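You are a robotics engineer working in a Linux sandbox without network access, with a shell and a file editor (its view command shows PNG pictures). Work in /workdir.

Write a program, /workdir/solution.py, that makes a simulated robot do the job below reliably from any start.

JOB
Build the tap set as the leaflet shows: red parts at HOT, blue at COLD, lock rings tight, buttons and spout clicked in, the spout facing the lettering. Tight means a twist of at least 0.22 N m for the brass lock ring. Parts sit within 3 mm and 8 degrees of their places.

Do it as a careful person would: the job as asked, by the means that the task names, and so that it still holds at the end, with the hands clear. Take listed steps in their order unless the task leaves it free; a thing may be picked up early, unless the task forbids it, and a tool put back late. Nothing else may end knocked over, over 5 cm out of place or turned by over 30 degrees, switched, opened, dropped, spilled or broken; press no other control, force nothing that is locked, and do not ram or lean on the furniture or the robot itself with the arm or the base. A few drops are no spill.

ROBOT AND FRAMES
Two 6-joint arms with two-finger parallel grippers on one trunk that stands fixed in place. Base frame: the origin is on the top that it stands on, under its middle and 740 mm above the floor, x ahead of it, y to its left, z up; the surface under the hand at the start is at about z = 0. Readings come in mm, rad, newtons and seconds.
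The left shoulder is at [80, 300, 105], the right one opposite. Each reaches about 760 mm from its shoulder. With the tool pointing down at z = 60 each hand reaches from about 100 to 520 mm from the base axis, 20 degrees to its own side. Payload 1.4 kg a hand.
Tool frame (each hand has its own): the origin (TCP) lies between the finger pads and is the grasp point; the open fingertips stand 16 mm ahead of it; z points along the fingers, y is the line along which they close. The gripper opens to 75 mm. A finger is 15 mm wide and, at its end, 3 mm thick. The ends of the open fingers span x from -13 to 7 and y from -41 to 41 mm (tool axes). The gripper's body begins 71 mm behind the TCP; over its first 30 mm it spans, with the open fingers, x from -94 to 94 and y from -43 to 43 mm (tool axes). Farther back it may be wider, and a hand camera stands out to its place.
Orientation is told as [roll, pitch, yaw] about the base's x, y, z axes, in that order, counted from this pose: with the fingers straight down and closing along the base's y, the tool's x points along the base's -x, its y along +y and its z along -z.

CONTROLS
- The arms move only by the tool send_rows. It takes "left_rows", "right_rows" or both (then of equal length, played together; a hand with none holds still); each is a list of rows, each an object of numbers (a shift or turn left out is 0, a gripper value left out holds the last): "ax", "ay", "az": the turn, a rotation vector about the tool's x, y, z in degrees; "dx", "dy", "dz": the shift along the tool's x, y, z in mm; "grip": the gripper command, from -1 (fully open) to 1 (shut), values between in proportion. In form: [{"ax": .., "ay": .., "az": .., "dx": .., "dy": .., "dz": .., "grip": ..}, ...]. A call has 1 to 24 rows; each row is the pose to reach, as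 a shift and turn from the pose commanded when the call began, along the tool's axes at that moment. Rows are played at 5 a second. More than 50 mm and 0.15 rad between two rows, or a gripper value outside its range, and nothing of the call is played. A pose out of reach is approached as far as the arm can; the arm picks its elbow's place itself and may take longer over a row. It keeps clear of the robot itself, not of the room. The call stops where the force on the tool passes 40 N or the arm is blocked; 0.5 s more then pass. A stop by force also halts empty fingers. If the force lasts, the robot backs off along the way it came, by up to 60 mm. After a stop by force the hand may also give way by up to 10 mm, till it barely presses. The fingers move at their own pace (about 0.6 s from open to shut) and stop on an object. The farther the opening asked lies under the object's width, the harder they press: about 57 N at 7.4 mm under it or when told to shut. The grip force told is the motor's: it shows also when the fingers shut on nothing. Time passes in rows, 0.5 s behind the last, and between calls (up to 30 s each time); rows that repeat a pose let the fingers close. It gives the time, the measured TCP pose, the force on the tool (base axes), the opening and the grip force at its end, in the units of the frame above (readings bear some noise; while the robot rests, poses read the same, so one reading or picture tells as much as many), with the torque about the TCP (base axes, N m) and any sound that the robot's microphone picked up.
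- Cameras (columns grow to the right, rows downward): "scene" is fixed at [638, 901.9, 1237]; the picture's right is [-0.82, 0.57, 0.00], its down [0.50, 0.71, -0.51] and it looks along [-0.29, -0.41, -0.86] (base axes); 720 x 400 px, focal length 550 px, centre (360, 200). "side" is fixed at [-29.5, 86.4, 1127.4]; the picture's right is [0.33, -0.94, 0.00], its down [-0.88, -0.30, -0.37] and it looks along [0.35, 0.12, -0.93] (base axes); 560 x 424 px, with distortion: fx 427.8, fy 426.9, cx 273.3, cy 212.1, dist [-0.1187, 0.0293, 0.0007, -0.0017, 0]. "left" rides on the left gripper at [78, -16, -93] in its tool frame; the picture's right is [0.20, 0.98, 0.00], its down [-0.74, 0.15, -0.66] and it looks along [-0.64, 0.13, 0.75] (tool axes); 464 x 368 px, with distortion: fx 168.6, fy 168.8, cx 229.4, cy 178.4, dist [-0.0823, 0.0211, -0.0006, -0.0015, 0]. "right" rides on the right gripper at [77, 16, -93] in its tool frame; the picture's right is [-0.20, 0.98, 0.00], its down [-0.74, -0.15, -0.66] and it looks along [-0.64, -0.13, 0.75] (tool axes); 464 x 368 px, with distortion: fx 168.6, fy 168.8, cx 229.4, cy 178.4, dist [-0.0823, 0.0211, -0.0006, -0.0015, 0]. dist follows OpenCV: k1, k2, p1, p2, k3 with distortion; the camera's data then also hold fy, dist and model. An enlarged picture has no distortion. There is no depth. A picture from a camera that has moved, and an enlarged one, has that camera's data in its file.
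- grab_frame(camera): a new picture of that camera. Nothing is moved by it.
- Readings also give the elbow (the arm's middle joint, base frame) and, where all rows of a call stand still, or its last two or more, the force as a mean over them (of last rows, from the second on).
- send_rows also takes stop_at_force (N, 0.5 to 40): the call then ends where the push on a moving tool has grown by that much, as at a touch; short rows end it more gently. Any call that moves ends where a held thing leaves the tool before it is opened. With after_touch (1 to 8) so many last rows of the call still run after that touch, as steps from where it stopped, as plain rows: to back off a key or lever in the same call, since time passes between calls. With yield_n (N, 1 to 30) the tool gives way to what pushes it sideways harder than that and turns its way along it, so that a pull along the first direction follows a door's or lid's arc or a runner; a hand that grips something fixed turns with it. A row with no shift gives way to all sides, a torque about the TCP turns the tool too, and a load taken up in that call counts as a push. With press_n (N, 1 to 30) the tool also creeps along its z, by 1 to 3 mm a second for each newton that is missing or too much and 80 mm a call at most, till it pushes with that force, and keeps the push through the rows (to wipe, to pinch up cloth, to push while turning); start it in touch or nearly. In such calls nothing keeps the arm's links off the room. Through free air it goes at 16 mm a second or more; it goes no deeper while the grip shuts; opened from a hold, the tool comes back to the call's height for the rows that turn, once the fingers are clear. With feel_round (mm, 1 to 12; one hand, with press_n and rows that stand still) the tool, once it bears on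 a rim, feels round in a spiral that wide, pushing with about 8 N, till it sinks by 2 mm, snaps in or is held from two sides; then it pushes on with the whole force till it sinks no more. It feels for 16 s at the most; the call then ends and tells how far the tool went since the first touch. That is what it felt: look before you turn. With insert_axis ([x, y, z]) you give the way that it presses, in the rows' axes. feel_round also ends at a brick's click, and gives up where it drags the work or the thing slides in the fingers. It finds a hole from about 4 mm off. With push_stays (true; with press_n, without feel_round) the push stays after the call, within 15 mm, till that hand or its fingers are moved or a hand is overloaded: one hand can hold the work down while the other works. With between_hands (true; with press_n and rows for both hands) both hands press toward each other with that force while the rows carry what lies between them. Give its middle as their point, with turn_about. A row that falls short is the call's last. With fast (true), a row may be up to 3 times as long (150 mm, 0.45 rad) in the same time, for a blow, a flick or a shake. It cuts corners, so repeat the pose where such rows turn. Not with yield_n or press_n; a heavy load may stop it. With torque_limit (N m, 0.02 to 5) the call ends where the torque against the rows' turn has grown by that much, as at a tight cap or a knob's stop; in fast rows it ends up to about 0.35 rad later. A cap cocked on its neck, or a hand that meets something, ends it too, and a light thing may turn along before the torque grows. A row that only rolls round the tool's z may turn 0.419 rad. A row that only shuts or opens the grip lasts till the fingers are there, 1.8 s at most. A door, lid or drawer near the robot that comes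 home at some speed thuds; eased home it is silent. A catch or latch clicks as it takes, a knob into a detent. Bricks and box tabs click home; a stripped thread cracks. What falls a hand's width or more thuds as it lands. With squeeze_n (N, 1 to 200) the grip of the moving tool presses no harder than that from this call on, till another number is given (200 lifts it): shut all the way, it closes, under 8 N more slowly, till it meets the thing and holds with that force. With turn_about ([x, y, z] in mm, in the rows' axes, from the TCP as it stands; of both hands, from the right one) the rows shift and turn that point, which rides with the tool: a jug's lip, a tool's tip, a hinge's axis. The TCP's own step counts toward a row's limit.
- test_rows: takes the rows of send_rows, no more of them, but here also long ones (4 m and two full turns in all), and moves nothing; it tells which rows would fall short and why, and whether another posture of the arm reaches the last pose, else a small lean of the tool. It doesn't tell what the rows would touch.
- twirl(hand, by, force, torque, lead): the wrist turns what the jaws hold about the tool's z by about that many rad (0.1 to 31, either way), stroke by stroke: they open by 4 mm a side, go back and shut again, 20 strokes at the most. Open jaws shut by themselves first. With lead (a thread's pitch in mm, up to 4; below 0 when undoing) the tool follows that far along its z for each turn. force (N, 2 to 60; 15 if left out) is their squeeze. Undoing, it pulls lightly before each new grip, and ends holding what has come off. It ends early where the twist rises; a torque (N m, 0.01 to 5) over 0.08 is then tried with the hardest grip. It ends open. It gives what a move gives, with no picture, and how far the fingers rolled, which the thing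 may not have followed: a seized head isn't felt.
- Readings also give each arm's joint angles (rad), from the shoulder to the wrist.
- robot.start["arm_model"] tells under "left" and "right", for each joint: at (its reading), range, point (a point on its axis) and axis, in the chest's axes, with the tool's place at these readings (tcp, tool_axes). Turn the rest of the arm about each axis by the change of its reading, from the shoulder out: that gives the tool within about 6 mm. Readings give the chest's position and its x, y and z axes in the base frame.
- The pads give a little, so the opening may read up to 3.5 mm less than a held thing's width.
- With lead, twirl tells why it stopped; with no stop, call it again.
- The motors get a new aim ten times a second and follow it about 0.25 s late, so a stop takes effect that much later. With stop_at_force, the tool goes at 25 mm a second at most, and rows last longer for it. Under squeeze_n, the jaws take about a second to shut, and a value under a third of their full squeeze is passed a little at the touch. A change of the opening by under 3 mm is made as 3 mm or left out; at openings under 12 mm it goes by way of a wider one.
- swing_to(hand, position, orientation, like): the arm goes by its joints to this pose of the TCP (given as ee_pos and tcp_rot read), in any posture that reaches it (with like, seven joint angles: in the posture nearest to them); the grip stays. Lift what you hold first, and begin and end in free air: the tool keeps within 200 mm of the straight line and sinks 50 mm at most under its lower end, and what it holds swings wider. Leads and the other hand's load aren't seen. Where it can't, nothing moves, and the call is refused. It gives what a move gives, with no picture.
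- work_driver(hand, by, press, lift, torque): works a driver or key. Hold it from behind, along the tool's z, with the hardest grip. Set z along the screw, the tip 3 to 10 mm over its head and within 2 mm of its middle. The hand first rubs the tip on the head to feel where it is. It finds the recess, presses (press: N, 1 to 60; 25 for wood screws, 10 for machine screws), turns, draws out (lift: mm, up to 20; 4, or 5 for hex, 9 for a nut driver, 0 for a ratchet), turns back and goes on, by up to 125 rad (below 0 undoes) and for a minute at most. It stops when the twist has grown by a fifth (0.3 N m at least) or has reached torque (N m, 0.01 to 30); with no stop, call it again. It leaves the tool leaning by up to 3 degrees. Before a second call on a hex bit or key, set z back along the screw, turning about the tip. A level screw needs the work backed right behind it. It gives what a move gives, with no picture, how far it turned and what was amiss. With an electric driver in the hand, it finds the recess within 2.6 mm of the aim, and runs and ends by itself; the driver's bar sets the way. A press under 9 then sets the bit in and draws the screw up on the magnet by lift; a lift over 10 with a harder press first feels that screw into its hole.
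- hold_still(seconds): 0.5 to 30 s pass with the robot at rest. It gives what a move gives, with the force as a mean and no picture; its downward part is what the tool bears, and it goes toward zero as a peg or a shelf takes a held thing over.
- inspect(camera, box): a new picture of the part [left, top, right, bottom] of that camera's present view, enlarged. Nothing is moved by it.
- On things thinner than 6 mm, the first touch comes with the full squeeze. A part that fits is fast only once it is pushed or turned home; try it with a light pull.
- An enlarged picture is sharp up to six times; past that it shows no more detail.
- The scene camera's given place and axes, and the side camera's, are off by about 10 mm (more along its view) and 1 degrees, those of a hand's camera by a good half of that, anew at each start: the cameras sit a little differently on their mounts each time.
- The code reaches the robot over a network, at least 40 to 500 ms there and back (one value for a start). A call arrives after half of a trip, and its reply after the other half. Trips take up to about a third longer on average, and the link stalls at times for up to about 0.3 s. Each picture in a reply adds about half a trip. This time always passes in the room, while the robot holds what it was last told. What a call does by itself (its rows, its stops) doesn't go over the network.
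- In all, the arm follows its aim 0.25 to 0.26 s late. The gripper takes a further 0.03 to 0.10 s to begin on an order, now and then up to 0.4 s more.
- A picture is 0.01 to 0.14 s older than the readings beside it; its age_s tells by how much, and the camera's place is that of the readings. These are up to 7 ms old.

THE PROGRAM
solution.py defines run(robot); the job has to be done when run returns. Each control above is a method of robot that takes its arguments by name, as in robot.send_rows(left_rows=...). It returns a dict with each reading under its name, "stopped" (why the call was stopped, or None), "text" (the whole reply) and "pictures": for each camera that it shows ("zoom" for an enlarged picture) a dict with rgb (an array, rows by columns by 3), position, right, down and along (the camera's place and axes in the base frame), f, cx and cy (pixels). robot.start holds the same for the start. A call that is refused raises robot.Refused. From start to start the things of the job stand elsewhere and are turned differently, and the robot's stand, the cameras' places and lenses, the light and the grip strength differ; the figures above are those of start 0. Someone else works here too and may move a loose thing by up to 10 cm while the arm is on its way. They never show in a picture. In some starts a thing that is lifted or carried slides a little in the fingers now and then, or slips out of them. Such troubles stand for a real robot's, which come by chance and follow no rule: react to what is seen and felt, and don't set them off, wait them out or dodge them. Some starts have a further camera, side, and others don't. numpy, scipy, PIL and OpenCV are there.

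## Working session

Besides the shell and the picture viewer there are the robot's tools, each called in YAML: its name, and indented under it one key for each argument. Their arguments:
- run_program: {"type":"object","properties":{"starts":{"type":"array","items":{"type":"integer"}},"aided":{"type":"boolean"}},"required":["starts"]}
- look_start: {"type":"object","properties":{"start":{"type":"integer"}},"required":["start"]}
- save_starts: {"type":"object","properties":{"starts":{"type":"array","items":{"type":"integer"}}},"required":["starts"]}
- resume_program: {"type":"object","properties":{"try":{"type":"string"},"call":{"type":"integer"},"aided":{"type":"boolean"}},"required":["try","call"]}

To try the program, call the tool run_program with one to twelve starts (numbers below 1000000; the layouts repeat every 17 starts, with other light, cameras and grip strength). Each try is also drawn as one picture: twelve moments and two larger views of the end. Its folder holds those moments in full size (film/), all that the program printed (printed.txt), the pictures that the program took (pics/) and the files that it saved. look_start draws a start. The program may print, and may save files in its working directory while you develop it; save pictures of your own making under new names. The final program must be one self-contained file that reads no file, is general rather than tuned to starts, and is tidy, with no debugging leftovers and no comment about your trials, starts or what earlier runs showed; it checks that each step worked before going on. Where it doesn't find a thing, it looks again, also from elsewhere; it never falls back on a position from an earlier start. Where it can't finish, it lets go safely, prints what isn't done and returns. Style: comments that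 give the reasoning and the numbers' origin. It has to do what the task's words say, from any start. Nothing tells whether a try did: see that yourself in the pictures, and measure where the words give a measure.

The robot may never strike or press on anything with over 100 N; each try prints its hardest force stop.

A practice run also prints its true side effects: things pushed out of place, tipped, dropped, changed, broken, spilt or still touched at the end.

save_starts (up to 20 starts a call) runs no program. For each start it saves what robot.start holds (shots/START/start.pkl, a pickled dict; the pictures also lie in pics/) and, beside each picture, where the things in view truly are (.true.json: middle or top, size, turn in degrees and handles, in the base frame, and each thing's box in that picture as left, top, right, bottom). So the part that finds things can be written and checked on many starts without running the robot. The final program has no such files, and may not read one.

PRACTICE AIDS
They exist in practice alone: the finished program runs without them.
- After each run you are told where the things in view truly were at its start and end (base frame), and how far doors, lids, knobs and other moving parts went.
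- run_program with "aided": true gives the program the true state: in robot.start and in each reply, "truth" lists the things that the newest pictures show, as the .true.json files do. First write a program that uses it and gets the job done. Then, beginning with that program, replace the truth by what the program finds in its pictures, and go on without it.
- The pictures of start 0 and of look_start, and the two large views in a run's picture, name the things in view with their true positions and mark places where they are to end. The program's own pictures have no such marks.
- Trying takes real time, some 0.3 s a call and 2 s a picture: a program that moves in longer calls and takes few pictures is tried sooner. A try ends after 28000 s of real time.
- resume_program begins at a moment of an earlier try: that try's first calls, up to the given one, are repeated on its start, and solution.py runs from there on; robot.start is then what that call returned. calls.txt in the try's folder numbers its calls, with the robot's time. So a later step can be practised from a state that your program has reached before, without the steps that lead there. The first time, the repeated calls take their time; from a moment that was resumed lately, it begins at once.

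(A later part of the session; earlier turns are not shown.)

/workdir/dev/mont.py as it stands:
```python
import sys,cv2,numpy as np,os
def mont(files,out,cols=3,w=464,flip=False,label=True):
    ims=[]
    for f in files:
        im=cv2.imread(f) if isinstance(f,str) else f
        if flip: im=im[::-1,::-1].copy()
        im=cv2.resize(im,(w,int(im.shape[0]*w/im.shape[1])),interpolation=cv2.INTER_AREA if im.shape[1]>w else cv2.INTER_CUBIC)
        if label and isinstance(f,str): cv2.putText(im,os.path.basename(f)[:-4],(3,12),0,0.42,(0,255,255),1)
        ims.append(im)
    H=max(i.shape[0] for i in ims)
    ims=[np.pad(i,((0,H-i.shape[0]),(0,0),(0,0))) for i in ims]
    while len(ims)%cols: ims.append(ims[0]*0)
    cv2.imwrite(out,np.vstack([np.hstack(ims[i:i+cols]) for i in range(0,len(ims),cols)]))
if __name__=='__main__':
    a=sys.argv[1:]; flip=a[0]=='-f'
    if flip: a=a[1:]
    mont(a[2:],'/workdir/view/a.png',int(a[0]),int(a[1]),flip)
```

```bash
cd /workdir; free -m; nproc; cat /sys/fs/cgroup/memory.max /sys/fs/cgroup/memory.events /sys/fs/cgroup/memory.peak 2>/dev/null; dmesg 2>/dev/null | tail -20; ps aux --sort=-rss | head -8; ls runs/066_start3003/169*; cat dev/draw.py; for d in runs/066_*; do echo $d $(grep END $d/log.txt) $(stat -c %y $d/log.txt); done
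```

```text
               total        used        free      shared  buff/cache   available
Mem:            3984         450        3336          13         493        3534
Swap:              0           0           0
2
USER       PID %CPU %MEM    VSZ   RSS TTY      STAT START   TIME COMMAND
root         1  0.6  0.3  67288 15444 ?        S<Ll Dec27   6:11 /process_api --firecracker-init --addr 0.0.0.0:2024 --max-ws-buffer-size 32768 --block-local-connections --log-vsock-port 5002 --control-vsock-port 5001 --listen-vsock-port 2024 --tcp-readiness-only --auth-required
agent    16057  0.0  0.1   7112  4232 ?        R    09:54   0:00 ps aux --sort=-rss
agent      445  0.0  0.0   6224  3752 ?        Ss   Dec27   0:01 bash /dev/fd/3
agent    16049  0.0  0.0   6224  3488 ?        S    09:54   0:00 bash /dev/fd/3
agent    16058  0.0  0.0   7696  3208 ?        S    09:54   0:00 head -8
agent    16050  0.0  0.0   5964  3000 ?        S    09:54   0:00 bash /dev/fd/3
import sys; sys.path.insert(0,'/workdir/dev')
from tap import *
from mont import mont
np.set_printoptions(suppress=True,linewidth=200,precision=2)
def overlay(view,items,k=2,gamma=0.8,crop=None,own=True):
    """items: (shape,pose) list"""
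    im=((view.rgb[...,::-1]/255.)**gamma*255).astype(np.uint8); im=cv2.resize(im,None,fx=k,fy=k,interpolation=cv2.INTER_CUBIC)
    allp=[]
    for shape,pose in items:
        n,a=shape.edges(carry(inv(pose),view.eye),max(3.0/view.scale(carry(pose,shape.middle)),0.2))
        P=carry(pose,shape.marks(n,a)[0]); P=P[in_sight(view,P,[o for o in items if o[0] is not shape or o[1] is not pose]+(view.own() if own else []))]
        U=(view.project(P)+0.5)*k-0.5; allp.append(U)
        for u in U: cv2.circle(im,(int(u[0]*16),int(u[1]*16)),10,(0,255,0),-1,cv2.LINE_AA,4)
    if crop and sum(map(len,allp)):
        U=np.vstack(allp); c=(U.min(0)+U.max(0))/2; h=(U.max(0)-U.min(0)).max()*0.5*crop
        im=cv2.getRectSubPix(im,(int(2*h),int(2*h)),tuple(map(float,c)))
    return im
def show(ims,cols=3,w=620,out='a'): mont(ims,f'/workdir/view/{out}.png',cols,w)
runs/066_start3000 END 166.242866729 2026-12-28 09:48:02.215369826 +0000
runs/066_start3001 END 161.290596297 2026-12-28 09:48:51.115371614 +0000
runs/066_start3002 END 190.349714546 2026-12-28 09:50:16.155374722 +0000
runs/066_start3003 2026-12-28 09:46:00.811365389 +0000
runs/066_start3004 END 164.55507785 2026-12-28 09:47:53.355369503 +0000
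runs/066_start3005 END 204.587989896 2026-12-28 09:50:59.051376290 +0000
runs/066_start3006 END 194.21876442 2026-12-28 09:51:41.515377842 +0000
runs/066_start3007 END 277.420424171 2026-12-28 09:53:16.859381326 +0000
runs/066_start3008 END 165.659940904 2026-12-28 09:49:24.711372842 +0000
runs/066_start3009 END 175.618698906 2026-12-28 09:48:15.479370311 +0000
runs/066_start3010 END 193.423409163 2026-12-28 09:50:06.403374365 +0000
runs/066_start3011 END 178.323574198 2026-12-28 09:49:57.087374025 +0000ls: cannot access 'runs/066_start3003/169*': No such file or directory
```

```bash
cd /workdir; wc -l src/*.py; cat src/a_core.py
```

```text
   510 src/a_core.py
   103 src/b_shapes.py
   218 src/b_things.py
   186 src/c_fit.py
    51 src/d_colour.py
   137 src/e_room.py
    75 src/f_calib.py
   128 src/f_search.py
   311 src/g_bench.py
   302 src/h_find.py
   218 src/i_work.py
   414 src/j_fit.py
  2653 total
import collections
import contextlib
import functools
import itertools

import cv2
import numpy as np
from scipy.optimize import least_squares
from scipy.spatial.transform import Rotation

# ----------------------------------------------------------------------------------------------
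# Poses: 4 x 4 matrices, in mm. Most helpers also take stacks of them.
# ----------------------------------------------------------------------------------------------

DOWN = np.diag([-1.0, 1.0, -1.0, 1.0])      # the tool at roll = pitch = yaw = 0


def shift(x=0.0, y=0.0, z=0.0):
    x, y, z = np.broadcast_arrays(x, y, z)
    T = np.tile(np.eye(4), x.shape + (1, 1))
    T[..., 0, 3], T[..., 1, 3], T[..., 2, 3] = x, y, z
    return T


def turn(axis, degrees):
    a = np.radians(degrees)
    i, j = {'x': (1, 2), 'y': (2, 0), 'z': (0, 1)}[axis]
    T = np.tile(np.eye(4), np.shape(a) + (1, 1))
    T[..., i, i] = T[..., j, j] = np.cos(a)
    T[..., j, i], T[..., i, j] = np.sin(a), -np.sin(a)
    return T


def step(v):
    """The pose for a shift v[:3] in mm and a rotation vector v[3:] in degrees."""
    v = np.asarray(v, float)
    T = shift(v[..., 0], v[..., 1], v[..., 2])
    rotations = Rotation.from_rotvec(v[..., 3:].reshape(-1, 3), degrees=True)
    T[..., :3, :3] = rotations.as_matrix().reshape(v.shape[:-1] + (3, 3))
    return T


def gap(A, B):
    """The step that leads from A to B, along A's axes."""
    D = inv(A) @ B
    return np.concatenate([D[..., :3, 3], Rotation.from_matrix(D[..., :3, :3]).as_rotvec(degrees=True)], axis=-1)


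def lever(B):
    """The matrix that turns a small step of a pose A into the step of the pose A @ B."""
    return np.array([gap(B, step(v) @ B) for v in 0.01 * np.eye(6)]).T / 0.01


def carry(T, points):
    return np.asarray(points, float) @ np.swapaxes(T[..., :3, :3], -1, -2) + (
        T[..., None, :3, 3] if T.ndim > 2 else T[:3, 3])


def lowest(T, points):
    """The height of the lowest of these points in each pose."""
    return np.min(T[..., 2, :3] @ points.T, axis=-1) + T[..., 2, 3]


def unit(v):
    return v / (norm(v, axis=-1, keepdims=True) + 1e-12)


def heading(v):
    return np.degrees(np.arctan2(v[..., 1], v[..., 0]))


def wrap(degrees, period=360.0):
    return (degrees + period / 2) % period - period / 2


def angle(a, b):
    return np.degrees(np.arccos(np.clip(np.sum(unit(a) * unit(b), axis=-1), -1, 1)))


def off_line(points, a, b):
    """How far points are from the line between a and b."""
    shares = np.sum((points - a) * (b - a), axis=-1, keepdims=True) / np.sum((b - a) ** 2, axis=-1, keepdims=True)
    return norm(points - a - np.clip(shares, 0, 1) * (b - a), axis=-1)


def line(A, B, stride=25.0, twist=6.0):
    """Poses on the straight way from A (left out) to B, at most stride mm or twist degrees apart."""
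    d = gap(A, B)
    n = int(max(1, np.ceil(norm(d[:3]) / stride), np.ceil(norm(d[3:]) / twist)))
    return np.array([A @ step(d * k / n) for k in range(1, n + 1)])


def tool_at(point, facing, lean=0.0):
    """The tool with its fingers leaning from straight down toward the heading 'facing'."""
    point = np.asarray(point, float)
    return shift(*np.moveaxis(point, -1, 0)) @ turn('z', facing) @ turn('y', -np.asarray(lean)) @ DOWN


inv = np.linalg.inv
norm = np.linalg.norm
UP = np.array([0.0, 0.0, 1.0])


class Trouble(Exception):
    """A step did not work; the text says what was seen or felt."""


class Stopped(Trouble):
    """The robot ended a move early."""


# The last three come up where a picture or a plan offers nothing to choose from.
MISHAPS = Trouble, ValueError, IndexError, cv2.error


# ----------------------------------------------------------------------------------------------
# Pictures
# ----------------------------------------------------------------------------------------------

def camera_pose(picture):
    T = shift(*picture['position'])
    T[:3, :3] = Rotation.from_matrix(np.c_[picture['right'], picture['down'], picture['along']]).as_matrix()
    return T


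class View:
    """A picture. That of a hand's camera keeps the arm's reading, so its place follows the calibration."""

    def __init__(self, picture, arm=None):
        self.rgb = picture['rgb']
        self.size = np.array(self.rgb.shape[1::-1])
        self.focal = np.array([picture['f'], picture.get('fy', picture['f'])])
        self.centre = np.array([picture['cx'], picture['cy']])
        self.dist = np.array(picture.get('dist', np.zeros(5)), float)
        self.arm, self.pose = arm, camera_pose(picture)
        if arm:
            self.read = self.pose @ inv(arm.told_mount)
            self.opening = arm.opening
            self.update()

    def update(self):
        self.hand = self.arm.true_pose(self.read)
        self.pose = self.hand @ self.arm.mount

    @property
    def eye(self):
        return self.pose[:3, 3]

    def project(self, points):
        """Pixels of points in the base frame; far outside the picture for those out of view."""
        X = (points - self.eye) @ self.pose[:3, :3]
        xy = X[..., :2] / np.maximum(X[..., 2:], 1e-3)
        r2 = np.sum(xy * xy, axis=-1, keepdims=True)
        xy = np.where(r2 < 6.0, xy, 50.0)       # the lens formula folds back beyond the field of view
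        if self.dist.any():
            k1, k2, p1, p2, k3 = self.dist
            r2, x, y = np.minimum(r2, 6.0), xy[..., :1], xy[..., 1:]
            xy = xy * (1 + r2 * (k1 + r2 * (k2 + r2 * k3))) + np.concatenate(
                [2 * p1 * x * y + p2 * (r2 + 2 * x * x), p1 * (r2 + 2 * y * y) + 2 * p2 * x * y], axis=-1)
        return xy * self.focal + self.centre

    def inside(self, pixels, border=3):
        return np.all((pixels >= border) & (pixels <= self.size - 1 - border), axis=-1)

    def rays(self, pixels):
        pixels = np.asarray(pixels, float)
        xy = ((pixels - self.centre) / self.focal).reshape(-1, 1, 2)
        if self.dist.any():
            xy = cv2.undistortPointsIter(xy, np.eye(3), self.dist, None, None, (cv2.TERM_CRITERIA_COUNT, 20, 0))
        d = np.c_[xy.reshape(-1, 2), np.ones(len(xy))] @ self.pose[:3, :3].T
        return unit(d).reshape(pixels.shape[:-1] + (3,))

    def on_ray(self, rays, z):
        return self.eye + rays * ((z - self.eye[2]) / np.minimum(rays[..., 2], -1e-3))[..., None]

    def at_height(self, pixels, z):
        return self.on_ray(self.rays(pixels), z)

    def own(self):
        """The hand's own parts in this view, as (shape, pose)."""
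        return hand_parts(self.hand, self.opening)

    def scale(self, point):
        """Pixels a millimetre at this point."""
        return self.focal[0] / max((point - self.eye) @ self.pose[:3, 2], 10.0)


# ----------------------------------------------------------------------------------------------
# The arms
# ----------------------------------------------------------------------------------------------

# Measured on the arms: how far each joint trails its aim (degrees, at a reach of 200 mm), and its stiffness
# (N m a degree).
FRICTION = np.array([0.2, 0.33, 0.25, 0.28, 0.25, 0.25])
STIFFNESS = np.radians([80, 80, 80, 10, 10, 10])
# Fitted, within 5 mm, to where test_rows says that the left hand would meet the robot's body: balls (x, y, z, radius)
# for the gripper and for a finger, which stay 40 mm from the upper arm's axis, from a rod along the foot's plate
# and, less exactly, from one along the camera pole, which stands between the arms and leans back.
GRIPPER_BALLS = np.array([(91, -23, -129, 19), (73, -17, -111, 25), (-76, 0, -96, 55), (-7, 36, -83, 19),
                          (-13, -13, -82, 36)])
FINGER_BALLS = np.array([(1, 1, 3, 15), (0, 10, -38, 19), (-1, 19, -66, 18), (-52, -5, -61, 41)])
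PLATE_ROD = np.array([(0, -67, 37), (0, 67, 37)])
POLE_ROD = np.array([(10, 0, 25), (-200, 0, 560)])


def as_rows(start, poses):
    """The rows that lead from the start through these poses. A turn that grows past half a circle is counted on."""
    rows = [np.zeros(6)]
    for row in gap(start, np.asarray(poses)):
        other_way = row - np.r_[0, 0, 0, 360 * unit(row[3:])]
        rows.append(min(row, other_way, key=lambda option: norm(option - rows[-1])))
    return [dict(zip(('dx', 'dy', 'dz', 'ax', 'ay', 'az'), map(float, row))) for row in rows[1:]]


class Link:
    """The robot, with the newest of all its readings and all sounds that it has heard."""

    def __init__(self, robot):
        self.robot, self.readings, self.sounds = robot, dict(robot.start), ''

    def call(self, control, **arguments):
        try:
            reply = getattr(self.robot, control)(**arguments)
        except self.robot.Refused as refusal:
            raise Trouble('%s is refused: %s' % (control, refusal))
        self.readings.update(reply)
        self.sounds += ' %s' % reply['heard'] if reply.get('heard') else ''
        return reply

    @property
    def clicked(self):
        """Whether a catch has snapped in and has not popped out since."""
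        return self.sounds.rfind('snap') > self.sounds.rfind('pop')


class Arm:
    """Kinematics, calibration and moves of one arm. Poses are true ones unless they are called 'read'.

    Joint angles, in degrees, are: heading, shoulder, elbow, wrist pitch, wrist swing, wrist roll.
    """

    def __init__(self, link, name):
        self.link, self.name = link, name
        start = link.robot.start
        model = start['arm_model'][name]
        used = [i for i, (low, high) in enumerate(model['range']) if high > low]
        points = np.array(model['point'])[used] + start['chest position']
        axes = unit(np.array(model['axis'])[used])
        tool = shift(*(np.array(model['tcp']) + start['chest position']))
        tool[:3, :3] = Rotation.from_matrix(np.array(model['tool_axes']).T).as_matrix()
        # The last two axes meet in the wrist's centre, so the joints can be solved in closed form.
        wrist = points[4] + axes[4] * ((points[5] - points[4]) @ axes[4])
        self.base = np.r_[points[0][:2], points[1][2]]
        self.shoulder = norm(points[1] - self.base)
        self.links = [norm(points[2] - points[1]), norm(points[3] - points[2]), norm(wrist - points[3])]
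        self.wrist = carry(inv(tool), wrist)
        at = self.joints(tool)
        sense = np.sign(np.sum(self.chain(at)[2] * axes, axis=1))
        room = np.degrees(np.array(model['range'])[used] - np.array(model['at'])[used, None])
        self.limits = np.sort(at[:, None] + sense[:, None] * room, axis=1)
        self.side = np.sign(self.base[1])
        self.first, self.command, self.sag = self.read, self.read, np.zeros(6)
        self.load = self.held = None      # the thing in the fingers, and its pose in the tool's frame
        self.neighbour = self.skeleton(self.read) * [1, -1, 1]      # the other arm's, as it waits
        self.told_mount = inv(self.read) @ camera_pose(start['pictures'][name])
        self.set_errors(np.zeros(21))

    # -- kinematics

    def chain(self, q):
        """The tool's pose, and a point on each joint's axis and that axis."""
        q = np.moveaxis(np.asarray(q, float), -1, 0)
        frames = [shift(*self.base) @ turn('z', q[0])]
        frames.append(frames[-1] @ shift(x=self.shoulder) @ turn('y', q[1]))
        frames.append(frames[-1] @ shift(z=self.links[0]) @ turn('y', q[2]))
        frames.append(frames[-1] @ shift(z=self.links[1]) @ turn('y', q[3]))
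        frames.append(frames[-1] @ shift(z=self.links[2]) @ turn('x', q[4]))
        frames.append(frames[-1] @ turn('z', q[5]))
        points = np.stack([f[..., :3, 3] for f in frames], axis=-2)
        axes = np.stack([f[..., :3, k] for f, k in zip(frames, (2, 1, 1, 1, 0, 2))], axis=-2)
        return frames[-1] @ shift(*-self.wrist), points, axes

    def joints(self, T):
        """The joint angles for a pose, elbow up; beyond the arm's length, those of the arm stretched toward it."""
        centre = T[..., :3, :3] @ self.wrist + T[..., :3, 3] - self.base
        first = heading(centre)
        R = turn('z', -first) @ T
        pitch = np.arctan2(R[..., 0, 2], R[..., 2, 2]) % (2 * np.pi)
        swing = -np.arcsin(np.clip(R[..., 1, 2], -1, 1))
        roll = np.arctan2(R[..., 1, 0], R[..., 1, 1])
        upper, fore, hand = self.links
        out = norm(centre[..., :2], axis=-1) - self.shoulder - hand * np.sin(pitch)
        high = centre[..., 2] - hand * np.cos(pitch)
        elbow = np.arccos(np.clip((out ** 2 + high ** 2 - upper ** 2 - fore ** 2) / (2 * upper * fore), -1, 1))
        shoulder = np.arctan2(out, high) - np.arctan2(fore * np.sin(elbow), upper + fore * np.cos(elbow))
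        rest = np.degrees([shoulder, elbow, pitch - shoulder - elbow, swing, roll])
        return np.stack([first, *rest], axis=-1)

    def skeleton(self, T):
        """The foot's lower end, the shoulder, the elbow, the wrist's two joints and the TCP."""
        points = self.chain(self.joints(T))[1]
        points[..., 0, 2], points[..., 5, :] = 0, T[..., :3, 3]
        return points

    def room(self, T, opening=40.0):
        """Degrees that the motor nearest to its end has left in this true pose. An elbow bent by under 24
        degrees counts as at its end, since the arm then swings instead of coming to rest. Also counted, in
        like measure, is the room before the robot refuses to come nearer to itself."""
        q = self.motors(T)
        ends = np.minimum(q - self.limits[:, 0], self.limits[:, 1] - q).min(axis=-1)
        elbow, body, other = 0.7 * (q[..., 2] - 24), 0.6 * (self.spare(q, opening) + 2), 0.25 * (self.apart(T) - 85)
        return np.min([ends, elbow, body, other], axis=0)

    def spare(self, q, opening):
        """How much nearer the robot would let the hand come to its body."""
        tool, joints, _ = self.chain(q)
        finger = FINGER_BALLS + [0, opening / 2, 0, 0]
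        balls = np.vstack([GRIPPER_BALLS * [1, self.side, 1, 1], finger, finger * [1, -1, 1, 1]])
        upper_arms = [(joints[..., 1:2, :], joints[..., 2:3, :]), self.neighbour[1:3]]
        rods = upper_arms + [PLATE_ROD + self.base * [1, 1, 0], PLATE_ROD + self.neighbour[0], POLE_ROD]
        points = carry(tool, balls[:, :3])
        return np.min([off_line(points, *rod) - balls[:, 3] for rod in rods], axis=(0, -1)) - 40

    def apart(self, T):
        """How far the hand stays from the axes of the other arm's forearm and hand. As test_rows tells, the robot
        wants 90 to 130 mm."""
        points = carry(T, [(-60, 0, -90), (78, 0, -93), (0, 0, -40), self.wrist])
        axes = zip(self.neighbour[2:-1], self.neighbour[3:])
        return np.min([off_line(points, a, b) + [0, 0, 20, -25] for a, b in axes], axis=(0, -1))

    def friction(self, q):
        """The shoulder's friction grows with the weight's lever; that of the other joints hardly changes."""
        reach = norm(self.chain(q)[0][:2, 3] - self.base[:2])
        return FRICTION * [1, max(reach / 200, 1), 1, 1, 1, 1]

    # -- calibration

    def set_errors(self, errors):
        """Six of the camera's mount, the six motors' zeros, the give of four joints, five of the arm's foot."""
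        self.errors = errors
        self.mount = self.told_mount @ step(errors[:6])
        self.foot = shift(*self.base[:2]) @ step(np.r_[errors[16:], 0]) @ shift(*-self.base[:2])

    def joint_errors(self, q):
        # A joint gives in proportion to the weight's lever about it. The masses (kg) of upper arm,
        # forearm, wrist and gripper are rough: their scale goes into the fitted give (degrees a N m).
        tool, points, axes = self.chain(q)
        masses = ((1.2, (points[..., 1, :] + points[..., 2, :]) / 2, 2),
                  (1.0, (points[..., 2, :] + points[..., 3, :]) / 2, 3),
                  (0.4, points[..., 4, :], 4),
                  (0.9, points[..., 5, :] + 70 * tool[..., :3, 2], 6))
        torque = np.zeros(np.shape(q))
        for kg, centre, carried_by in masses:
            levers = np.cross(centre[..., None, :] - points, -UP)
            torque += kg * 9.81e-3 * np.sum(levers * axes, axis=-1) * (np.arange(6) < carried_by)
        return self.errors[6:12] + np.r_[0, self.errors[12:16], 0] * torque

    def true_pose(self, read):
        q = self.joints(read)
        return self.foot @ self.chain(q + self.joint_errors(q))[0]

    def motors(self, true):
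        """The angles that the motors read in this true pose."""
        q = self.joints(inv(self.foot) @ true)
        return q - self.joint_errors(q - self.joint_errors(q))

    # -- readings

    @property
    def read(self):
        readings = self.link.readings
        T = shift(*readings[self.name + '_ee_pos'])
        T[:3, :3] = Rotation.from_euler('xyz', readings[self.name + '_tcp_rot']).as_matrix()
        return T @ DOWN

    @property
    def pose(self):
        return self.true_pose(self.read)

    @property
    def opening(self):
        return self.link.readings[self.name + '_opening']

    def lens(self, pose=None):
        """A view for working out pixels only: that of the camera with the hand in this pose."""
        view = View(self.link.robot.start['pictures'][self.name])
        view.pose = (self.pose if pose is None else pose) @ self.mount
        return view

    def look(self):
        return View(self.link.call('grab_frame', camera=self.name)['pictures'][self.name], self)

    def zoom(self, box):
        box = [int(round(v)) for v in np.clip(box, 0, np.tile(self.lens().size, 2))]
        return View(self.link.call('inspect', camera=self.name, box=box)['pictures']['zoom'], self)

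    # -- moves

    def play(self, goals, rest=0, **options):
        """Command these read poses, in as many rows as they need, and rest some rows at the last."""
        reads = [self.command]
        for T in goals:
            reads.extend(line(reads[-1], T, 45.0, 8.2))      # a row may be 50 mm and 8.6 degrees long
        reads += reads[-1:] * rest
        part, later = reads[1:25], reads[25:]
        reply = self.link.call('send_rows', **{self.name + '_rows': as_rows(self.command, part)}, **options)
        self.command = part[-1]
        if reply['stopped']:
            self.anchor()
            raise Stopped('the %s arm stopped: %s' % (self.name, reply['stopped']))
        if any('out of reach' in key for key in reply):      # by a little, or only on the way, this does no harm
            self.anchor()
            if norm(gap(self.read, part[-1])[:3]) > (60 if later else 12):
                raise Stopped('the %s arm cannot get there' % self.name)
        if later:
            self.play(later, **options)

    def allows(self, poses):
        """Whether the robot would let the hand go through these true poses: it knows its own body best."""
        reads = self.chain(self.motors(np.asarray(poses)))[0][::-((len(poses) - 1) // 24 + 1)][::-1]
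        with contextlib.suppress(Trouble):
            reply = self.link.call('test_rows', **{self.name + '_rows': as_rows(self.command, reads)})
            return 'fall short' not in reply['text']
        return False

    def inward(self, pose):
        """The pose 3 mm nearer to the nearest part of the robot's body. That is the one to ask the robot about,
        since it does not tell of the last 3 mm that it leaves out."""
        ways = (np.array([self.base, self.neighbour[0], POLE_ROD[0]]) - pose[:3, 3]) * [1, 1, 0]
        return shift(*3 * unit(min(ways, key=norm))) @ pose

    def aim(self, angles, **options):
        limited = np.clip(angles, *(self.limits + [0.5, -0.5]).T)
        self.play(self.chain(limited)[0], **options)

    def follow(self, poses, rest=2):
        """Go through true poses, then let the soft joints come to rest for some rows."""
        self.aim(self.motors(np.asarray(poses)) + self.sag, rest=rest)

    def settle(self, goal, within=0.8, tries=3):
        """Come to rest close to a true pose, in free air. A sway that dies away leaves each joint in
        the middle of its friction; what is left then is the arm's sag, which later aims allow for."""
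        q = self.motors(goal)
        sways = np.multiply.outer([1, -0.85, 0.7, -0.55, 0.4, -0.25, 0, 0], 2.2 * self.friction(q))
        for _ in range(tries):
            self.aim(q + self.sag + sways)
            self.sag = np.clip(self.sag + 0.6 * (q - self.joints(self.read)), -1.5, 1.5)
            if norm(gap(self.pose, goal)[:3]) < within:
                break

    def glide(self, poses, push=0.0, point=None, **options):
        """Follow true poses closely: each joint is aimed ahead by its friction. With a push (N, straight
        down through the point) each is also aimed as far beyond as that force will bend it back."""
        q = self.motors(np.asarray(poses))
        ahead = self.friction(q[-1]) * np.tanh(np.diff(q, axis=0, prepend=[self.joints(self.read)]) / 0.15)
        tool, points, axes = self.chain(q[-1])
        at = tool[:3, 3] if point is None else carry(inv(self.foot), point)
        bend = np.sum(np.cross(at - points, -UP) * axes, axis=-1) / 1000 / STIFFNESS
        aims = q + self.sag + ahead + np.multiply.outer(np.broadcast_to(push, len(q)), bend)
        return self.aim([*aims, aims[-1]], **options)

    def reach(self, goal, within=0.9):
        """Go straight to a true pose near things, where there is no room to sway."""
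        self.glide(line(self.pose, goal, 8.0, 4.0))
        for _ in range(4):
            if not within < norm(gap(self.pose, goal)[:3]) < 10:      # farther off, something is in the way
                break
            self.sag = np.clip(self.sag + 0.3 * (self.motors(goal) - self.joints(self.read)), -1.5, 1.5)
            self.glide([goal])

    def anchor(self):
        """Make the commanded pose known again after a stop, by commanding the pose that is read."""
        readings, read = self.link.readings, self.read
        with contextlib.suppress(Trouble):
            self.link.call('swing_to', hand=self.name, position=readings[self.name + '_ee_pos'],
                           orientation=readings[self.name + '_tcp_rot'], like=readings[self.name + '_joint angles'])
        self.command = read

    def joint_way(self, A, B, stride=35.0):
        """Poses from A to B with all joints turning evenly, which stays within their ranges."""
        a, b = self.joints(A), self.joints(B)
        coarse = self.chain(np.linspace(a, b, 6))[0]
        length = sum(max(norm(d[:3]) / stride, norm(d[3:]) / 7.0) for d in map(gap, coarse[:-1], coarse[1:]))
        return self.chain(np.linspace(a, b, int(length) + 2)[1:])[0]

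    def set_grip(self, opening, **options):
        row = {'grip': float(np.clip(1 - 2 * opening / 75.0, -1, 1))}
        return self.link.call('send_rows', **{self.name + '_rows': [row, row]}, **options)

    def around(self, facing, reach, z, lean, roll=0.0):
        """A pose given from this arm's base; headings count toward the arm's own side."""
        a = np.radians(facing * self.side)
        point = np.stack([self.base[0] + reach * np.cos(a), self.base[1] + reach * np.sin(a), z + 0 * a], axis=-1)
        return tool_at(point, facing * self.side, lean) @ turn('z', roll)

    def bones(self, poses):
        """Points on the axes of the upper arm's far half, of the forearm and of the wrist's motor, which stands
        out by some 100 mm, with the hand in these poses."""
        _, points, axes = self.chain(self.joints(poses))
        shares = np.array([0.5, 0.75, 1, 1.2, 1.4, 1.6, 1.8, 2])
        links = np.maximum(1 - np.abs(shares[:, None] - np.arange(3)), 0) @ points[..., 1:4, :]
        return np.concatenate([links, points[..., 4:5, :] - axes[..., 4:5, :] * [[33], [66]]], axis=-2)

    def limbs(self, pose):
        """The upper arm and the forearm with the hand in this pose, as (shape, pose)."""
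        _, points, axes = self.chain(self.joints(pose))
        ways = unit(points[2:4] - points[1:3])
        frames = shift(*points[1:3].T)
        frames[:, :3, :3] = np.stack([np.cross(axes[1:3], ways), axes[1:3], ways], axis=-1)
        return [(LIMB, frame) for frame in frames]
```

```bash
cd /workdir; cat src/j_fit.py | head -420
```

```text
# ----------------------------------------------------------------------------------------------
# Fitting
# ----------------------------------------------------------------------------------------------

TIGHT, RING_TIGHT = 0.22, 4.5      # N m, as the job asks; mm of a tight ring over the deck
HAND_SIDE, HAND_SWEEP = 60, 115      # mm that the fingers' roots stand out sideways and at most, with 10 to spare
PATIENCE = 4000      # s after which a step that has failed is not tried again; the job takes a third of that


def at_home(kind):
    """A finished part's pose in its seat's frame."""
    return shift(z=RING_TIGHT if kind is RING else kind.home)


def swivelled(pose, point, degrees):
    """A pose turned about the upright through a point."""
    return shift(*point) @ turn('z', degrees) @ shift(*-point) @ pose


def well_down(kind, place):
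    """Whether a part with this pose in a seat's frame has entered that seat."""
    return norm(place[:2, 3]) < 4 and place[2, 3] < kind.home + kind.proud and place[2, 2] > 0.99


def nearest_home(kind, place):
    """The right pose nearest to this one, both in a seat's frame, and whether the part counts as there. The
    limits are the job's 3 mm and 8 degrees, less about twice the error of the measurement."""
    homes = at_home(kind) @ kind.turns[:1 if kind is SPOUT else None]
    errors = gap(homes, place)
    best = norm(errors[:, 3:], axis=1).argmin()
    aside, high, askew = norm(errors[best, :2]), errors[best, 2], norm(errors[best, 3:6 if kind.period else 5])
    return homes[best], aside < 2.5 and high < 2.2 and askew < 6


class Fitter(Picker):
    """Fits the parts on the deck. A seat is named by its y in the deck's frame."""

    # -- looking

    def look_at_seat(self, y):
        """A seat's frame as the main arm's camera sees it, from the deck and what is fitted there: close round the
        seat, or else farther along. The picture tells the tilt less well than the calibration does; where it
        tells little at all, that alone is used."""
        arm, seat = self.main, self.deck @ shift(y=y)
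        for span in (45, 135):
            here = [thing for thing in self.things if thing.fitted and abs(gap(seat, thing.pose)[1]) < span]
            shape = sum((thing.shape.moved(inv(seat) @ thing.pose) for thing in here), DECK.moved(shift(y=-y)))
            points = carry(seat, [*grid((58, 14.5), (span, 15), (0, 1)), (0, 0, 68)])
            if arm.lens().inside(arm.lens().project(points)).mean() > 0.2:
                view = arm.zoom(box_round(arm.lens(), points, 2))
                others = [(thing.shape, arm.pose @ arm.held if thing is arm.load else thing.pose)
                          for thing in self.things if thing not in here]
                fit = Fit(shape, seat, [view], [2, 2, 1.5, 0.06, 0.06, 0.4], (2.5, 1.5, 0.8, 0.4, 0.2), others)
                self.note('seat', Thing(Kind('seat', shape, 0), seat), view, fit)
                if fit.quality > GOOD_FIT and norm(gap(seat, fit.pose)[:3]) < 6:
                    return fit.pose
        return seat

    def step_back(self, kind, y):
        """Take the main camera to a place near a seat from which it shows, at a slant, what may be on it."""
        arm, seat = self.main, self.deck @ shift(y=y)
        top = max(kind.home + kind.shape.high[2] + 3, 72)      # over the valve's pin at least
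        spots = carry(seat, [(-40, 0, 3), (0, -40, 3), (0, 40, 3), (0, 0, top), (0, 0, top + 10)])
        poses, seen = self.lookouts(arm, spots)
        ways = (poses @ arm.mount)[:, :3, 3] - seat[:3, 3]
        merits = seen.mean(axis=1) ** 2 * np.minimum(angle(ways, UP), 35) / norm(ways, axis=1)
        self.travel(arm, poses[merits.argmax()])

    def look_on_seat(self, thing, frame, rise, spin):
        """The pose, in a seat's frame, of a part that may stand there up to 'rise' mm higher than it should, and up
        to 'spin' degrees turned from how it was last; None if it is not seen. The fit is held to the seat's
        axis, which makes the height and the turn the more exact."""
        arm, kind = self.main, thing.kind
        deepest = LOOSE_SPOUT if kind is SPOUT and not self.link.clicked else at_home(kind)
        turned = frame @ turn('z', heading((inv(frame) @ thing.pose)[:3, 0]))
        guesses = turned @ turn('z', grid((spin * bool(kind.period), 5))[:, 0]) @ deepest
        view = zoom_on(arm, kind.shape, np.concatenate([guesses, shift(z=rise) @ guesses]), 6)
        others = [(DECK, frame @ shift(y=-gap(self.deck, frame)[1]))]
        others += [(other.shape, other.pose) for other in self.things if other.fitted and other is not thing]
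        if kind is SPOUT:      # it may be cocked any way about the seat's rim
            guess, spread = shift(z=rise / 8) @ turned @ deepest, np.array([0.5, 0.5, rise / 4, 2.5, 2.5, spin / 2])
            fit = likeliest_fit(kind.shape, guess, turned @ shift(z=8), spread, view, others)
        else:
            rises, slack = np.outer(np.arange(-2, rise), UP), [0.3, 0.3, 2, 1.5, 1.5, 5]
            fit = best_fit(kind.shape, guesses, rises, view, slack, others=others, tries=3)
        self.note('on', Thing(kind, turned @ deepest), view, fit)
        place = inv(frame) @ fit.pose
        # The spout's outline is like nothing else; a new round part is told from what is under it by its colour.
        right = kind is SPOUT or thing.fitted or appearance(view, kind.shape, fit.pose, others + view.own())[1] > 0.3
        return place if right and fit.quality > GOOD_FIT and place[2, 3] > deepest[2, 3] - 4 else None

    def confirm(self, thing, y):
        """Check that a part that has been let go sits at its place. One picture may mislead, so a fault is
        believed only if it shows from two more places."""
        seat = self.deck @ shift(y=y)
        for again in range(3):
            if again or thing.kind is SPOUT:      # the spout is too large to be seen from right over it
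                self.step_back(thing.kind, y)
            place = self.look_on_seat(thing, self.look_at_seat(y), 8, 8)
            if place is not None:
                home, there = nearest_home(thing.kind, place)
                self.log('confirm', gap(home, place))
                thing.pose, thing.fitted = seat @ (home if there else place), there
                if there:
                    return
        raise Trouble('the %s does not sit at its place' % thing.kind.name)

    # -- putting on

    def insert(self, y):
        """Bring the part in the main hand onto its seat. Returns the frame of the seat, turned as the part is."""
        arm, kind = self.main, self.main.load.kind
        bottom = kind.home + (2 if kind is SPOUT else -2)      # the spout must not click in yet
        for radius in (2.0, 3.5, 2.0, 3.0):
            costs = self.seat_costs(kind, y, inv(arm.held)[None], self.heights(arm))[0]
            if not np.isfinite(costs.min()):
                raise Trouble('the %s sits too badly in the fingers to be fitted' % kind.name)
            turned = kind.turns[costs.argmin()]
            over = self.deck @ shift(y=y, z=kind.over) @ turned @ inv(arm.held)
            if norm(gap(arm.pose, over)[:3]) > 15:
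                self.travel(arm, over)
            arm.settle(over, 1.5, 2)
            self.look_in_hand(arm)
            frame, height = self.look_at_seat(y) @ turned, kind.over - 7
            # The chamfers lead a part in from 1.5 mm off. Where it stands on a rim instead, the soft arm cannot
            # rub it across, so it is raised and tried at six spots round about. The handle's square is also turned
            # a little.
            ways = turn('z', RANDOM.uniform(0, 60) + np.array([0, 120, 240, 60, 180, 300]))[:, :3, 0]
            spots = frame @ shift(*radius * ways.T) @ turn('z', (kind is HANDLE) * 2 * radius * ways[:, 0])
            for spot in [frame, *spots]:
                arm.reach(shift(z=height + 3) @ spot @ inv(arm.held), 0.6)
                height = self.lower(arm, spot, bottom)
                self.log('low', gap(frame, arm.pose @ arm.held), gap(frame, spot)[:2])
                if height < kind.home + kind.proud:
                    return frame
            arm.glide(line(arm.pose, shift(z=kind.over - height) @ arm.pose, 7.0))
        raise Trouble('the %s does not go onto its seat' % kind.name)

    def press(self, tool, frame, forces):
        """From this pose of the tool, push the part in the fingers straight down its seat, harder and harder till
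        it clicks, and let go."""
        arm = self.main
        for force in forces:
            if not self.link.clicked:
                arm.glide([tool] * 2, push=[force - 2, force], point=frame[:3, 3])
                self.log('press', force, self.link.readings[arm.name + '_ft_force'], gap(frame, arm.pose @ arm.held))
        self.let_go(arm, HOVER, seat_opening(arm.load.kind))
        if not self.link.clicked:
            raise Trouble('it has not clicked in')

    def tighten(self, ring, y):
        """Screw a ring down in strokes about its own axis, then draw it tight by the wrist's torque."""
        arm, seat = self.main, self.deck @ shift(y=y)
        facings = heading(seat[:3, 3] - arm.base) + np.arange(112, -113, -8)      # clockwise from above
        tools = tool_at(np.tile(carry(seat, [0, 0, RING.home + 2 + TIP]), (len(facings), 1)), facings)
        deepest = shift(z=RING_TIGHT - RING.home) @ tools
        heights, points = self.heights(arm, ring), hand_cloud(50)
        # A spout that stands in the block may leave the hand little room; then short strokes are the better.
        bulk = points[points[:, 2] < -30]
        spare = sum(heights.clearance(deepest, bulk, margin) > margin - 2 for margin in (2, 6, 10, 14))
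        spare *= (arm.room(deepest) > 4) & (heights.clearance(deepest, points, 2) > 0)
        strokes = [np.arange(first, first + count) for count in range(4, 18) for first in range(len(spare) - count + 1)]
        middle = len(spare) // 2
        stroke = max(strokes, key=lambda arc: spare[arc].min() ** 2 * (len(arc) - 1.5 - 0.1 * abs(arc.mean() - middle)))
        self.log('stroke', facings[stroke[[0, -1]]], spare[stroke].min())
        if not spare[stroke].min():
            raise Trouble('there is no room to turn the lock ring')
        arm.set_grip(50)
        self.travel(arm, shift(z=HOVER) @ tools[stroke[len(stroke) // 2]])
        seen = self.look_at_seat(y)
        arm.reach(shift(z=20) @ seen @ inv(seat) @ tools[stroke[len(stroke) // 2]], 1.5)
        tools, seat, turned = shift(*seen[:3, 3] - seat[:3, 3]) @ tools[stroke], seen, 0.0
        arm.reach(tools[len(tools) // 2], 1.5)
        for _ in range(int(6 * 360 / (8 * len(tools) - 8))):      # the thread has a little over three turns
            sunk = shift(z=-min(turned / 360 * 1.5, RING.home - RING_TIGHT))      # its pitch is 1.5 mm
            back = wrap(heading(-tools[0, :3, 0]) - heading(-arm.pose[:3, 0]))
            arm.follow(swivelled(sunk @ tools[0], seat[:3, 3], np.linspace(-back, 0, int(abs(back) / 8) + 2)[1:]), 0)
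            arm.reach(sunk @ tools[0], 1.5)
            arm.set_grip(0, squeeze_n=22)      # with this squeeze the pads slip before the thread is strained
            try:
                arm.glide(sunk @ tools[1:], push=2.0, torque_limit=0.2)
                turned += 8 * len(tools) - 8
                self.log('stroke', turned, self.link.readings[arm.name + '_torque'], arm.opening)
            except Stopped:
                self.log('stroke stopped', turned, self.link.readings[arm.name + '_torque'])
                arm.set_grip(50)
                arm.reach(sunk @ tools[len(tools) // 3], 1.0)
                if self.draw_tight(sunk @ tools[len(tools) // 3]):
                    return arm.reach(shift(z=25) @ arm.pose, 2.0)
            arm.set_grip(50)
        raise Trouble('the lock ring does not get tight')

    def draw_tight(self, tool):
        """With the full grip, turn on by small steps till the twist is twice what is asked for, which leaves
        room for the wrist's friction of up to 0.1 N m in the reading."""
        arm, tight = self.main, False
        arm.set_grip(0, squeeze_n=FULL_GRIP)
        for degrees in np.arange(2, 31, 2):
            arm.glide([tool @ turn('z', degrees)])
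            twist = self.link.readings[arm.name + '_torque'][2]
            self.log('tight', degrees, twist)
            tight = twist > 2 * TIGHT
            if tight:
                break
        arm.glide([arm.pose])
        arm.set_grip(50)
        return tight

    def turn_home(self, spout):
        """Take the spout, which stands loosely in its seat, from above, and turn it to the lettering in as many
        grips as that takes. Only then is it pushed home, since it no longer swivels once it has clicked."""
        arm = self.main
        for left in range(7, -1, -1):
            yaw = heading((inv(self.deck) @ spout.pose)[:3, 0])
            spout.pose = self.deck @ turn('z', yaw) @ LOOSE_SPOUT
            number, end = self.turning_grip(spout, self.deck @ at_home(SPOUT), yaw)
            if not self.go_over(arm, spout, spout.pose @ SPOUT.grips.before[number], SPOUT.grips.openings[number]):
                continue
            frame = self.look_at_seat(0.0)
            place = self.look_on_seat(spout, frame, 8, 20)
            if place is None:
                raise Trouble('the spout is not seen on its seat')
            if abs(wrap(heading(place[:3, 0]) - yaw)) > 10:      # it has swivelled, so the grip needs thinking over
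                spout.pose = frame @ place
                continue
            self.close_on(arm, spout, frame @ place, number)
            # It clicks in only if it is upright within a degree or so.
            turns = np.linspace(yaw + wrap(heading(place[:3, 0]) - yaw), end, int(abs(yaw - end) / 5) + 2)
            cocked = norm(gap(turn('z', turns[0]) @ LOOSE_SPOUT, place)[2:5]) > 3      # then its turn is seen less well
            self.log('turn spout', yaw, turns[0], end, gap(turn('z', turns[0]) @ LOOSE_SPOUT, place), SPOUT.grips.after[number, :3, 3])
            tools = frame @ turn('z', turns) @ shift(z=max(place[2, 3], SPOUT.home + 2)) @ inv(arm.held)
            arm.glide([*line(arm.pose, tools[0], 2.5, 1.5), *tools[1:]])
            if end == 0 and not (cocked and left > 4):
                home = frame @ shift(z=SPOUT.home) @ inv(arm.held)
                arm.reach(shift(z=2) @ home, 0.6)
                return self.press(home, frame, (8, 13, 18, 23, 28, 33))
            self.let_go(arm, HOVER, seat_opening(SPOUT))
        raise Trouble('the spout cannot be turned to the lettering')

    def turning_grip(self, spout, goal, yaw):
        """The number of the grip that turns the spout, which stands this far turned from a goal, farthest toward
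        that, and the turn that is left then. It is near the spigot's axis, since a push anywhere else would cock
        the spout."""
        arm, grips = self.main, SPOUT.grips
        numbers, costs = self.best_grips(arm, spout, 0.8 * norm(grips.after[:, :2, 3], axis=1))
        if not len(numbers):
            raise Trouble('the spout cannot be taken where it stands')
        picks = np.unique(np.round(np.geomspace(1, len(numbers), 400)).astype(int) - 1)
        turns = np.linspace(yaw, 0, int(abs(yaw) / 6) + 2)
        tools = goal @ turn('z', turns) @ grips.after[numbers[picks], None]
        heights = self.heights(arm, spout)
        ways = self.pose_costs(arm, tools.reshape(-1, 4, 4), seat_opening(SPOUT), heights, (0, HOVER))
        ways = ways.reshape(len(picks), -1)
        steps = np.maximum(np.cumprod(ways < 120, axis=1).sum(axis=1), 1)
        ends, left = ways[np.arange(len(picks)), steps - 1].clip(0, 120), len(turns) - steps
        best = np.argmin(costs[picks] + ends + 10 * left + 60 * (left > 0))
        return numbers[picks[best]], turns[steps[best] - 1]

    def make_room(self, y, needed):
        """A spout that stands in the block is as high as the fingers' roots are when they work at a seat. If its
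        arch is nearer to this seat than needed, swivel it in its hole till it is beyond the hand's sweep."""
        arm, opening, turns = self.main, seat_opening(SPOUT), np.array(sorted(range(-170, 181, 10), key=abs))
        seats, arch = carry(self.deck, [(0, y, 0), (0, 0, 0), (0, -y, 0)]), TUBE[6:, :3, 3]
        spout = next((thing for thing in self.things if thing.in_block), None)
        for _ in range(5 if spout else 0):
            poses = swivelled(spout.pose, spout.pose[:3, 3], turns)
            rooms = norm(carry(poses, arch)[:, :, None, :2] - seats[:, :2], axis=-1).min(axis=1) - TUBE_RADII[-1]
            free = self.heights(arm, spout).clearance(poses, arch, 24) > TUBE_RADII[-1]
            best = np.argmax(np.minimum(rooms.min(axis=1), HAND_SWEEP) * free - 0.1 * np.abs(turns))
            self.log('room', rooms[0], turns[best], rooms[best])
            if rooms[0, 0] > needed or not turns[best]:
                break
            number, left = self.turning_grip(spout, poses[best], -turns[best])
            seen = self.approach(arm, spout, SPOUT.grips.before[number], opening)
            if seen is not None:
                self.close_on(arm, spout, seen, number)
                by = turns[best] + left
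                with contextlib.suppress(Stopped):      # the look after it tells how far it has come
                    arm.glide(swivelled(arm.pose, seen[:3, 3], np.linspace(0, by, int(abs(by) / 5) + 2)[1:]))
                self.let_go(arm, HOVER, opening)
                self.pinpoint(arm, spout)
        self.busy = None

    def straighten(self, y):
        """A handle has 7 degrees of play on its square, and a hand at work beside it may have brushed it round.
        Returns whether it is seen to be straight; if not, it is turned back."""
        arm, seat, grips = self.main, self.deck @ shift(y=y), HANDLE.grips
        handle = next(thing for thing in self.things if thing.kind is HANDLE and abs(gap(seat, thing.pose)[1]) < 20)
        self.step_back(HANDLE, y)
        place = self.look_on_seat(handle, self.look_at_seat(y), 1, 10)
        if place is None:
            return False
        askew = wrap(heading(place[:3, 0]), HANDLE.period)
        self.log('askew', askew)
        place = at_home(HANDLE) @ turn('z', heading(place[:3, 0]))
        handle.pose = seat @ place
        if abs(askew) < 4:
            return True
        number = self.best_grips(arm, handle, 2 * angle(grips.after[:, :3, 2], -UP))[0][0]
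        if self.go_over(arm, handle, handle.pose @ grips.before[number], grips.openings[number]):
            frame = self.look_at_seat(y)
            try:
                self.close_on(arm, handle, frame @ place, number)
                arm.glide(swivelled(arm.pose, frame[:3, 3], [-askew / 2, -askew]))
            finally:
                self.let_go(arm, HOVER)
        return False

    # -- the job

    def seated(self, kind, y):
        """The part of this kind that an earlier attempt has left on this seat and that need not come off again."""
        for thing in self.things:
            place = inv(self.deck @ shift(y=y)) @ thing.pose
            if thing.kind is kind and well_down(kind, place):
                good = self.link.clicked if kind in BUTTONS else kind in (RING, SPOUT) or nearest_home(kind, place)[1]
                return thing if good else None

    def fit(self, kind, y):
        thing = self.seated(kind, y)
        if not thing:
            thing, self.link.sounds = self.fetch(kind, y), ''
            frame = self.insert(y)
            if kind in BUTTONS:
                self.press(self.main.pose, frame, (6, 10, 14, 19, 25))
            else:
                self.let_go(self.main, HOVER if kind is SPOUT else 25, seat_opening(kind))
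        self.busy = self.main, thing
        if kind is RING:
            self.tighten(thing, y)
        if kind is SPOUT and not self.link.clicked:
            self.turn_home(thing)
        self.confirm(thing, y)

    def free_hand(self, y):
        """After a mishap: get the hand empty and clear. Returns the part that it was dealing with, if the place
        of that is now in doubt."""
        for arm in self.arms:
            arm.anchor()
        if not self.busy:
            return None
        arm, thing = self.busy
        if arm.load and holds(arm) and not well_down(thing.kind, inv(self.deck @ shift(y=y)) @ arm.pose @ arm.held):
            return self.put_aside(arm)
        if arm.load and not holds(arm):      # it has slipped out, and lies somewhere below
            thing.pose, arm.load = thing.kind.grounded(arm.pose @ arm.held), None
        with contextlib.suppress(Stopped):      # the next route leads on from wherever the hand has got to
            self.let_go(arm, HOVER)
        return thing

    def find_again(self, thing, y):
        """Look for a part on its seat, if it was last near that, and else round its last place."""
        kind, seat = thing.kind, self.deck @ shift(y=y)
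        if norm(gap(seat, thing.pose)[:2]) < 40:
            thing.pose = seat @ shift(z=kind.home) @ turn('z', heading((inv(seat) @ thing.pose)[:3, 0]))
            for _ in range(3):
                self.step_back(kind, y)
                place = self.look_on_seat(thing, self.look_at_seat(y), kind.over - kind.home - 6, 45)
                if place is not None:
                    thing.pose = seat @ place
                    return
        self.search_anew(thing)

    def attempt(self, kind, y):
        self.busy, self.link.sounds = None, ''
        for again in range(8):
            try:
                doubtful = self.free_hand(y) if again else None
                if doubtful:
                    self.find_again(doubtful, y)
                self.log('STEP', kind.name, y)
                if kind is not SPOUT and again < 5:      # after two mishaps, more room is worth the trouble
                    self.make_room(y, HAND_SIDE if again < 2 else HAND_SWEEP - 15)
                return self.fit(kind, y)
            except MISHAPS as trouble:
                print('%s: %s' % (kind.name, trouble))
                self.log('TROUBLE', trouble)
                if self.link.readings['clock'] > PATIENCE:
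                    break
        with contextlib.suppress(*MISHAPS):
            self.free_hand(y)
        raise Trouble('the %s is not fitted, nor is any part that comes after it' % kind.name)

    def build(self):
        self.begin()
        self.search(14)
        if not self.hot_side:
            raise Trouble('the lettering is not seen')
        hot = SEAT_PITCH * np.sign(self.hot_side)
        self.log('hot', self.hot_side)
        self.note('map', None, None, None)
        for at_hot, at_cold in VALVES, (RING, RING), (BELL, BELL), (HANDLE, HANDLE), BUTTONS:
            self.attempt(at_hot, hot)
            self.attempt(at_cold, -hot)
        self.attempt(COLLAR, 0.0)
        self.attempt(SPOUT, 0.0)
        for y in hot, -hot:
            for _ in range(5):
                with contextlib.suppress(*MISHAPS):
                    if self.straighten(y):
                        break
            else:
                raise Trouble('a handle is not seen to be straight')


def run(robot):
    job = Fitter(robot)
    try:
        job.build()
        print('The tap set is built.')
    except MISHAPS as trouble:
        print('Not done: %s.' % trouble)
    if job.main:
        job.go_to_look(job.main, job.parked(job.main))
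```

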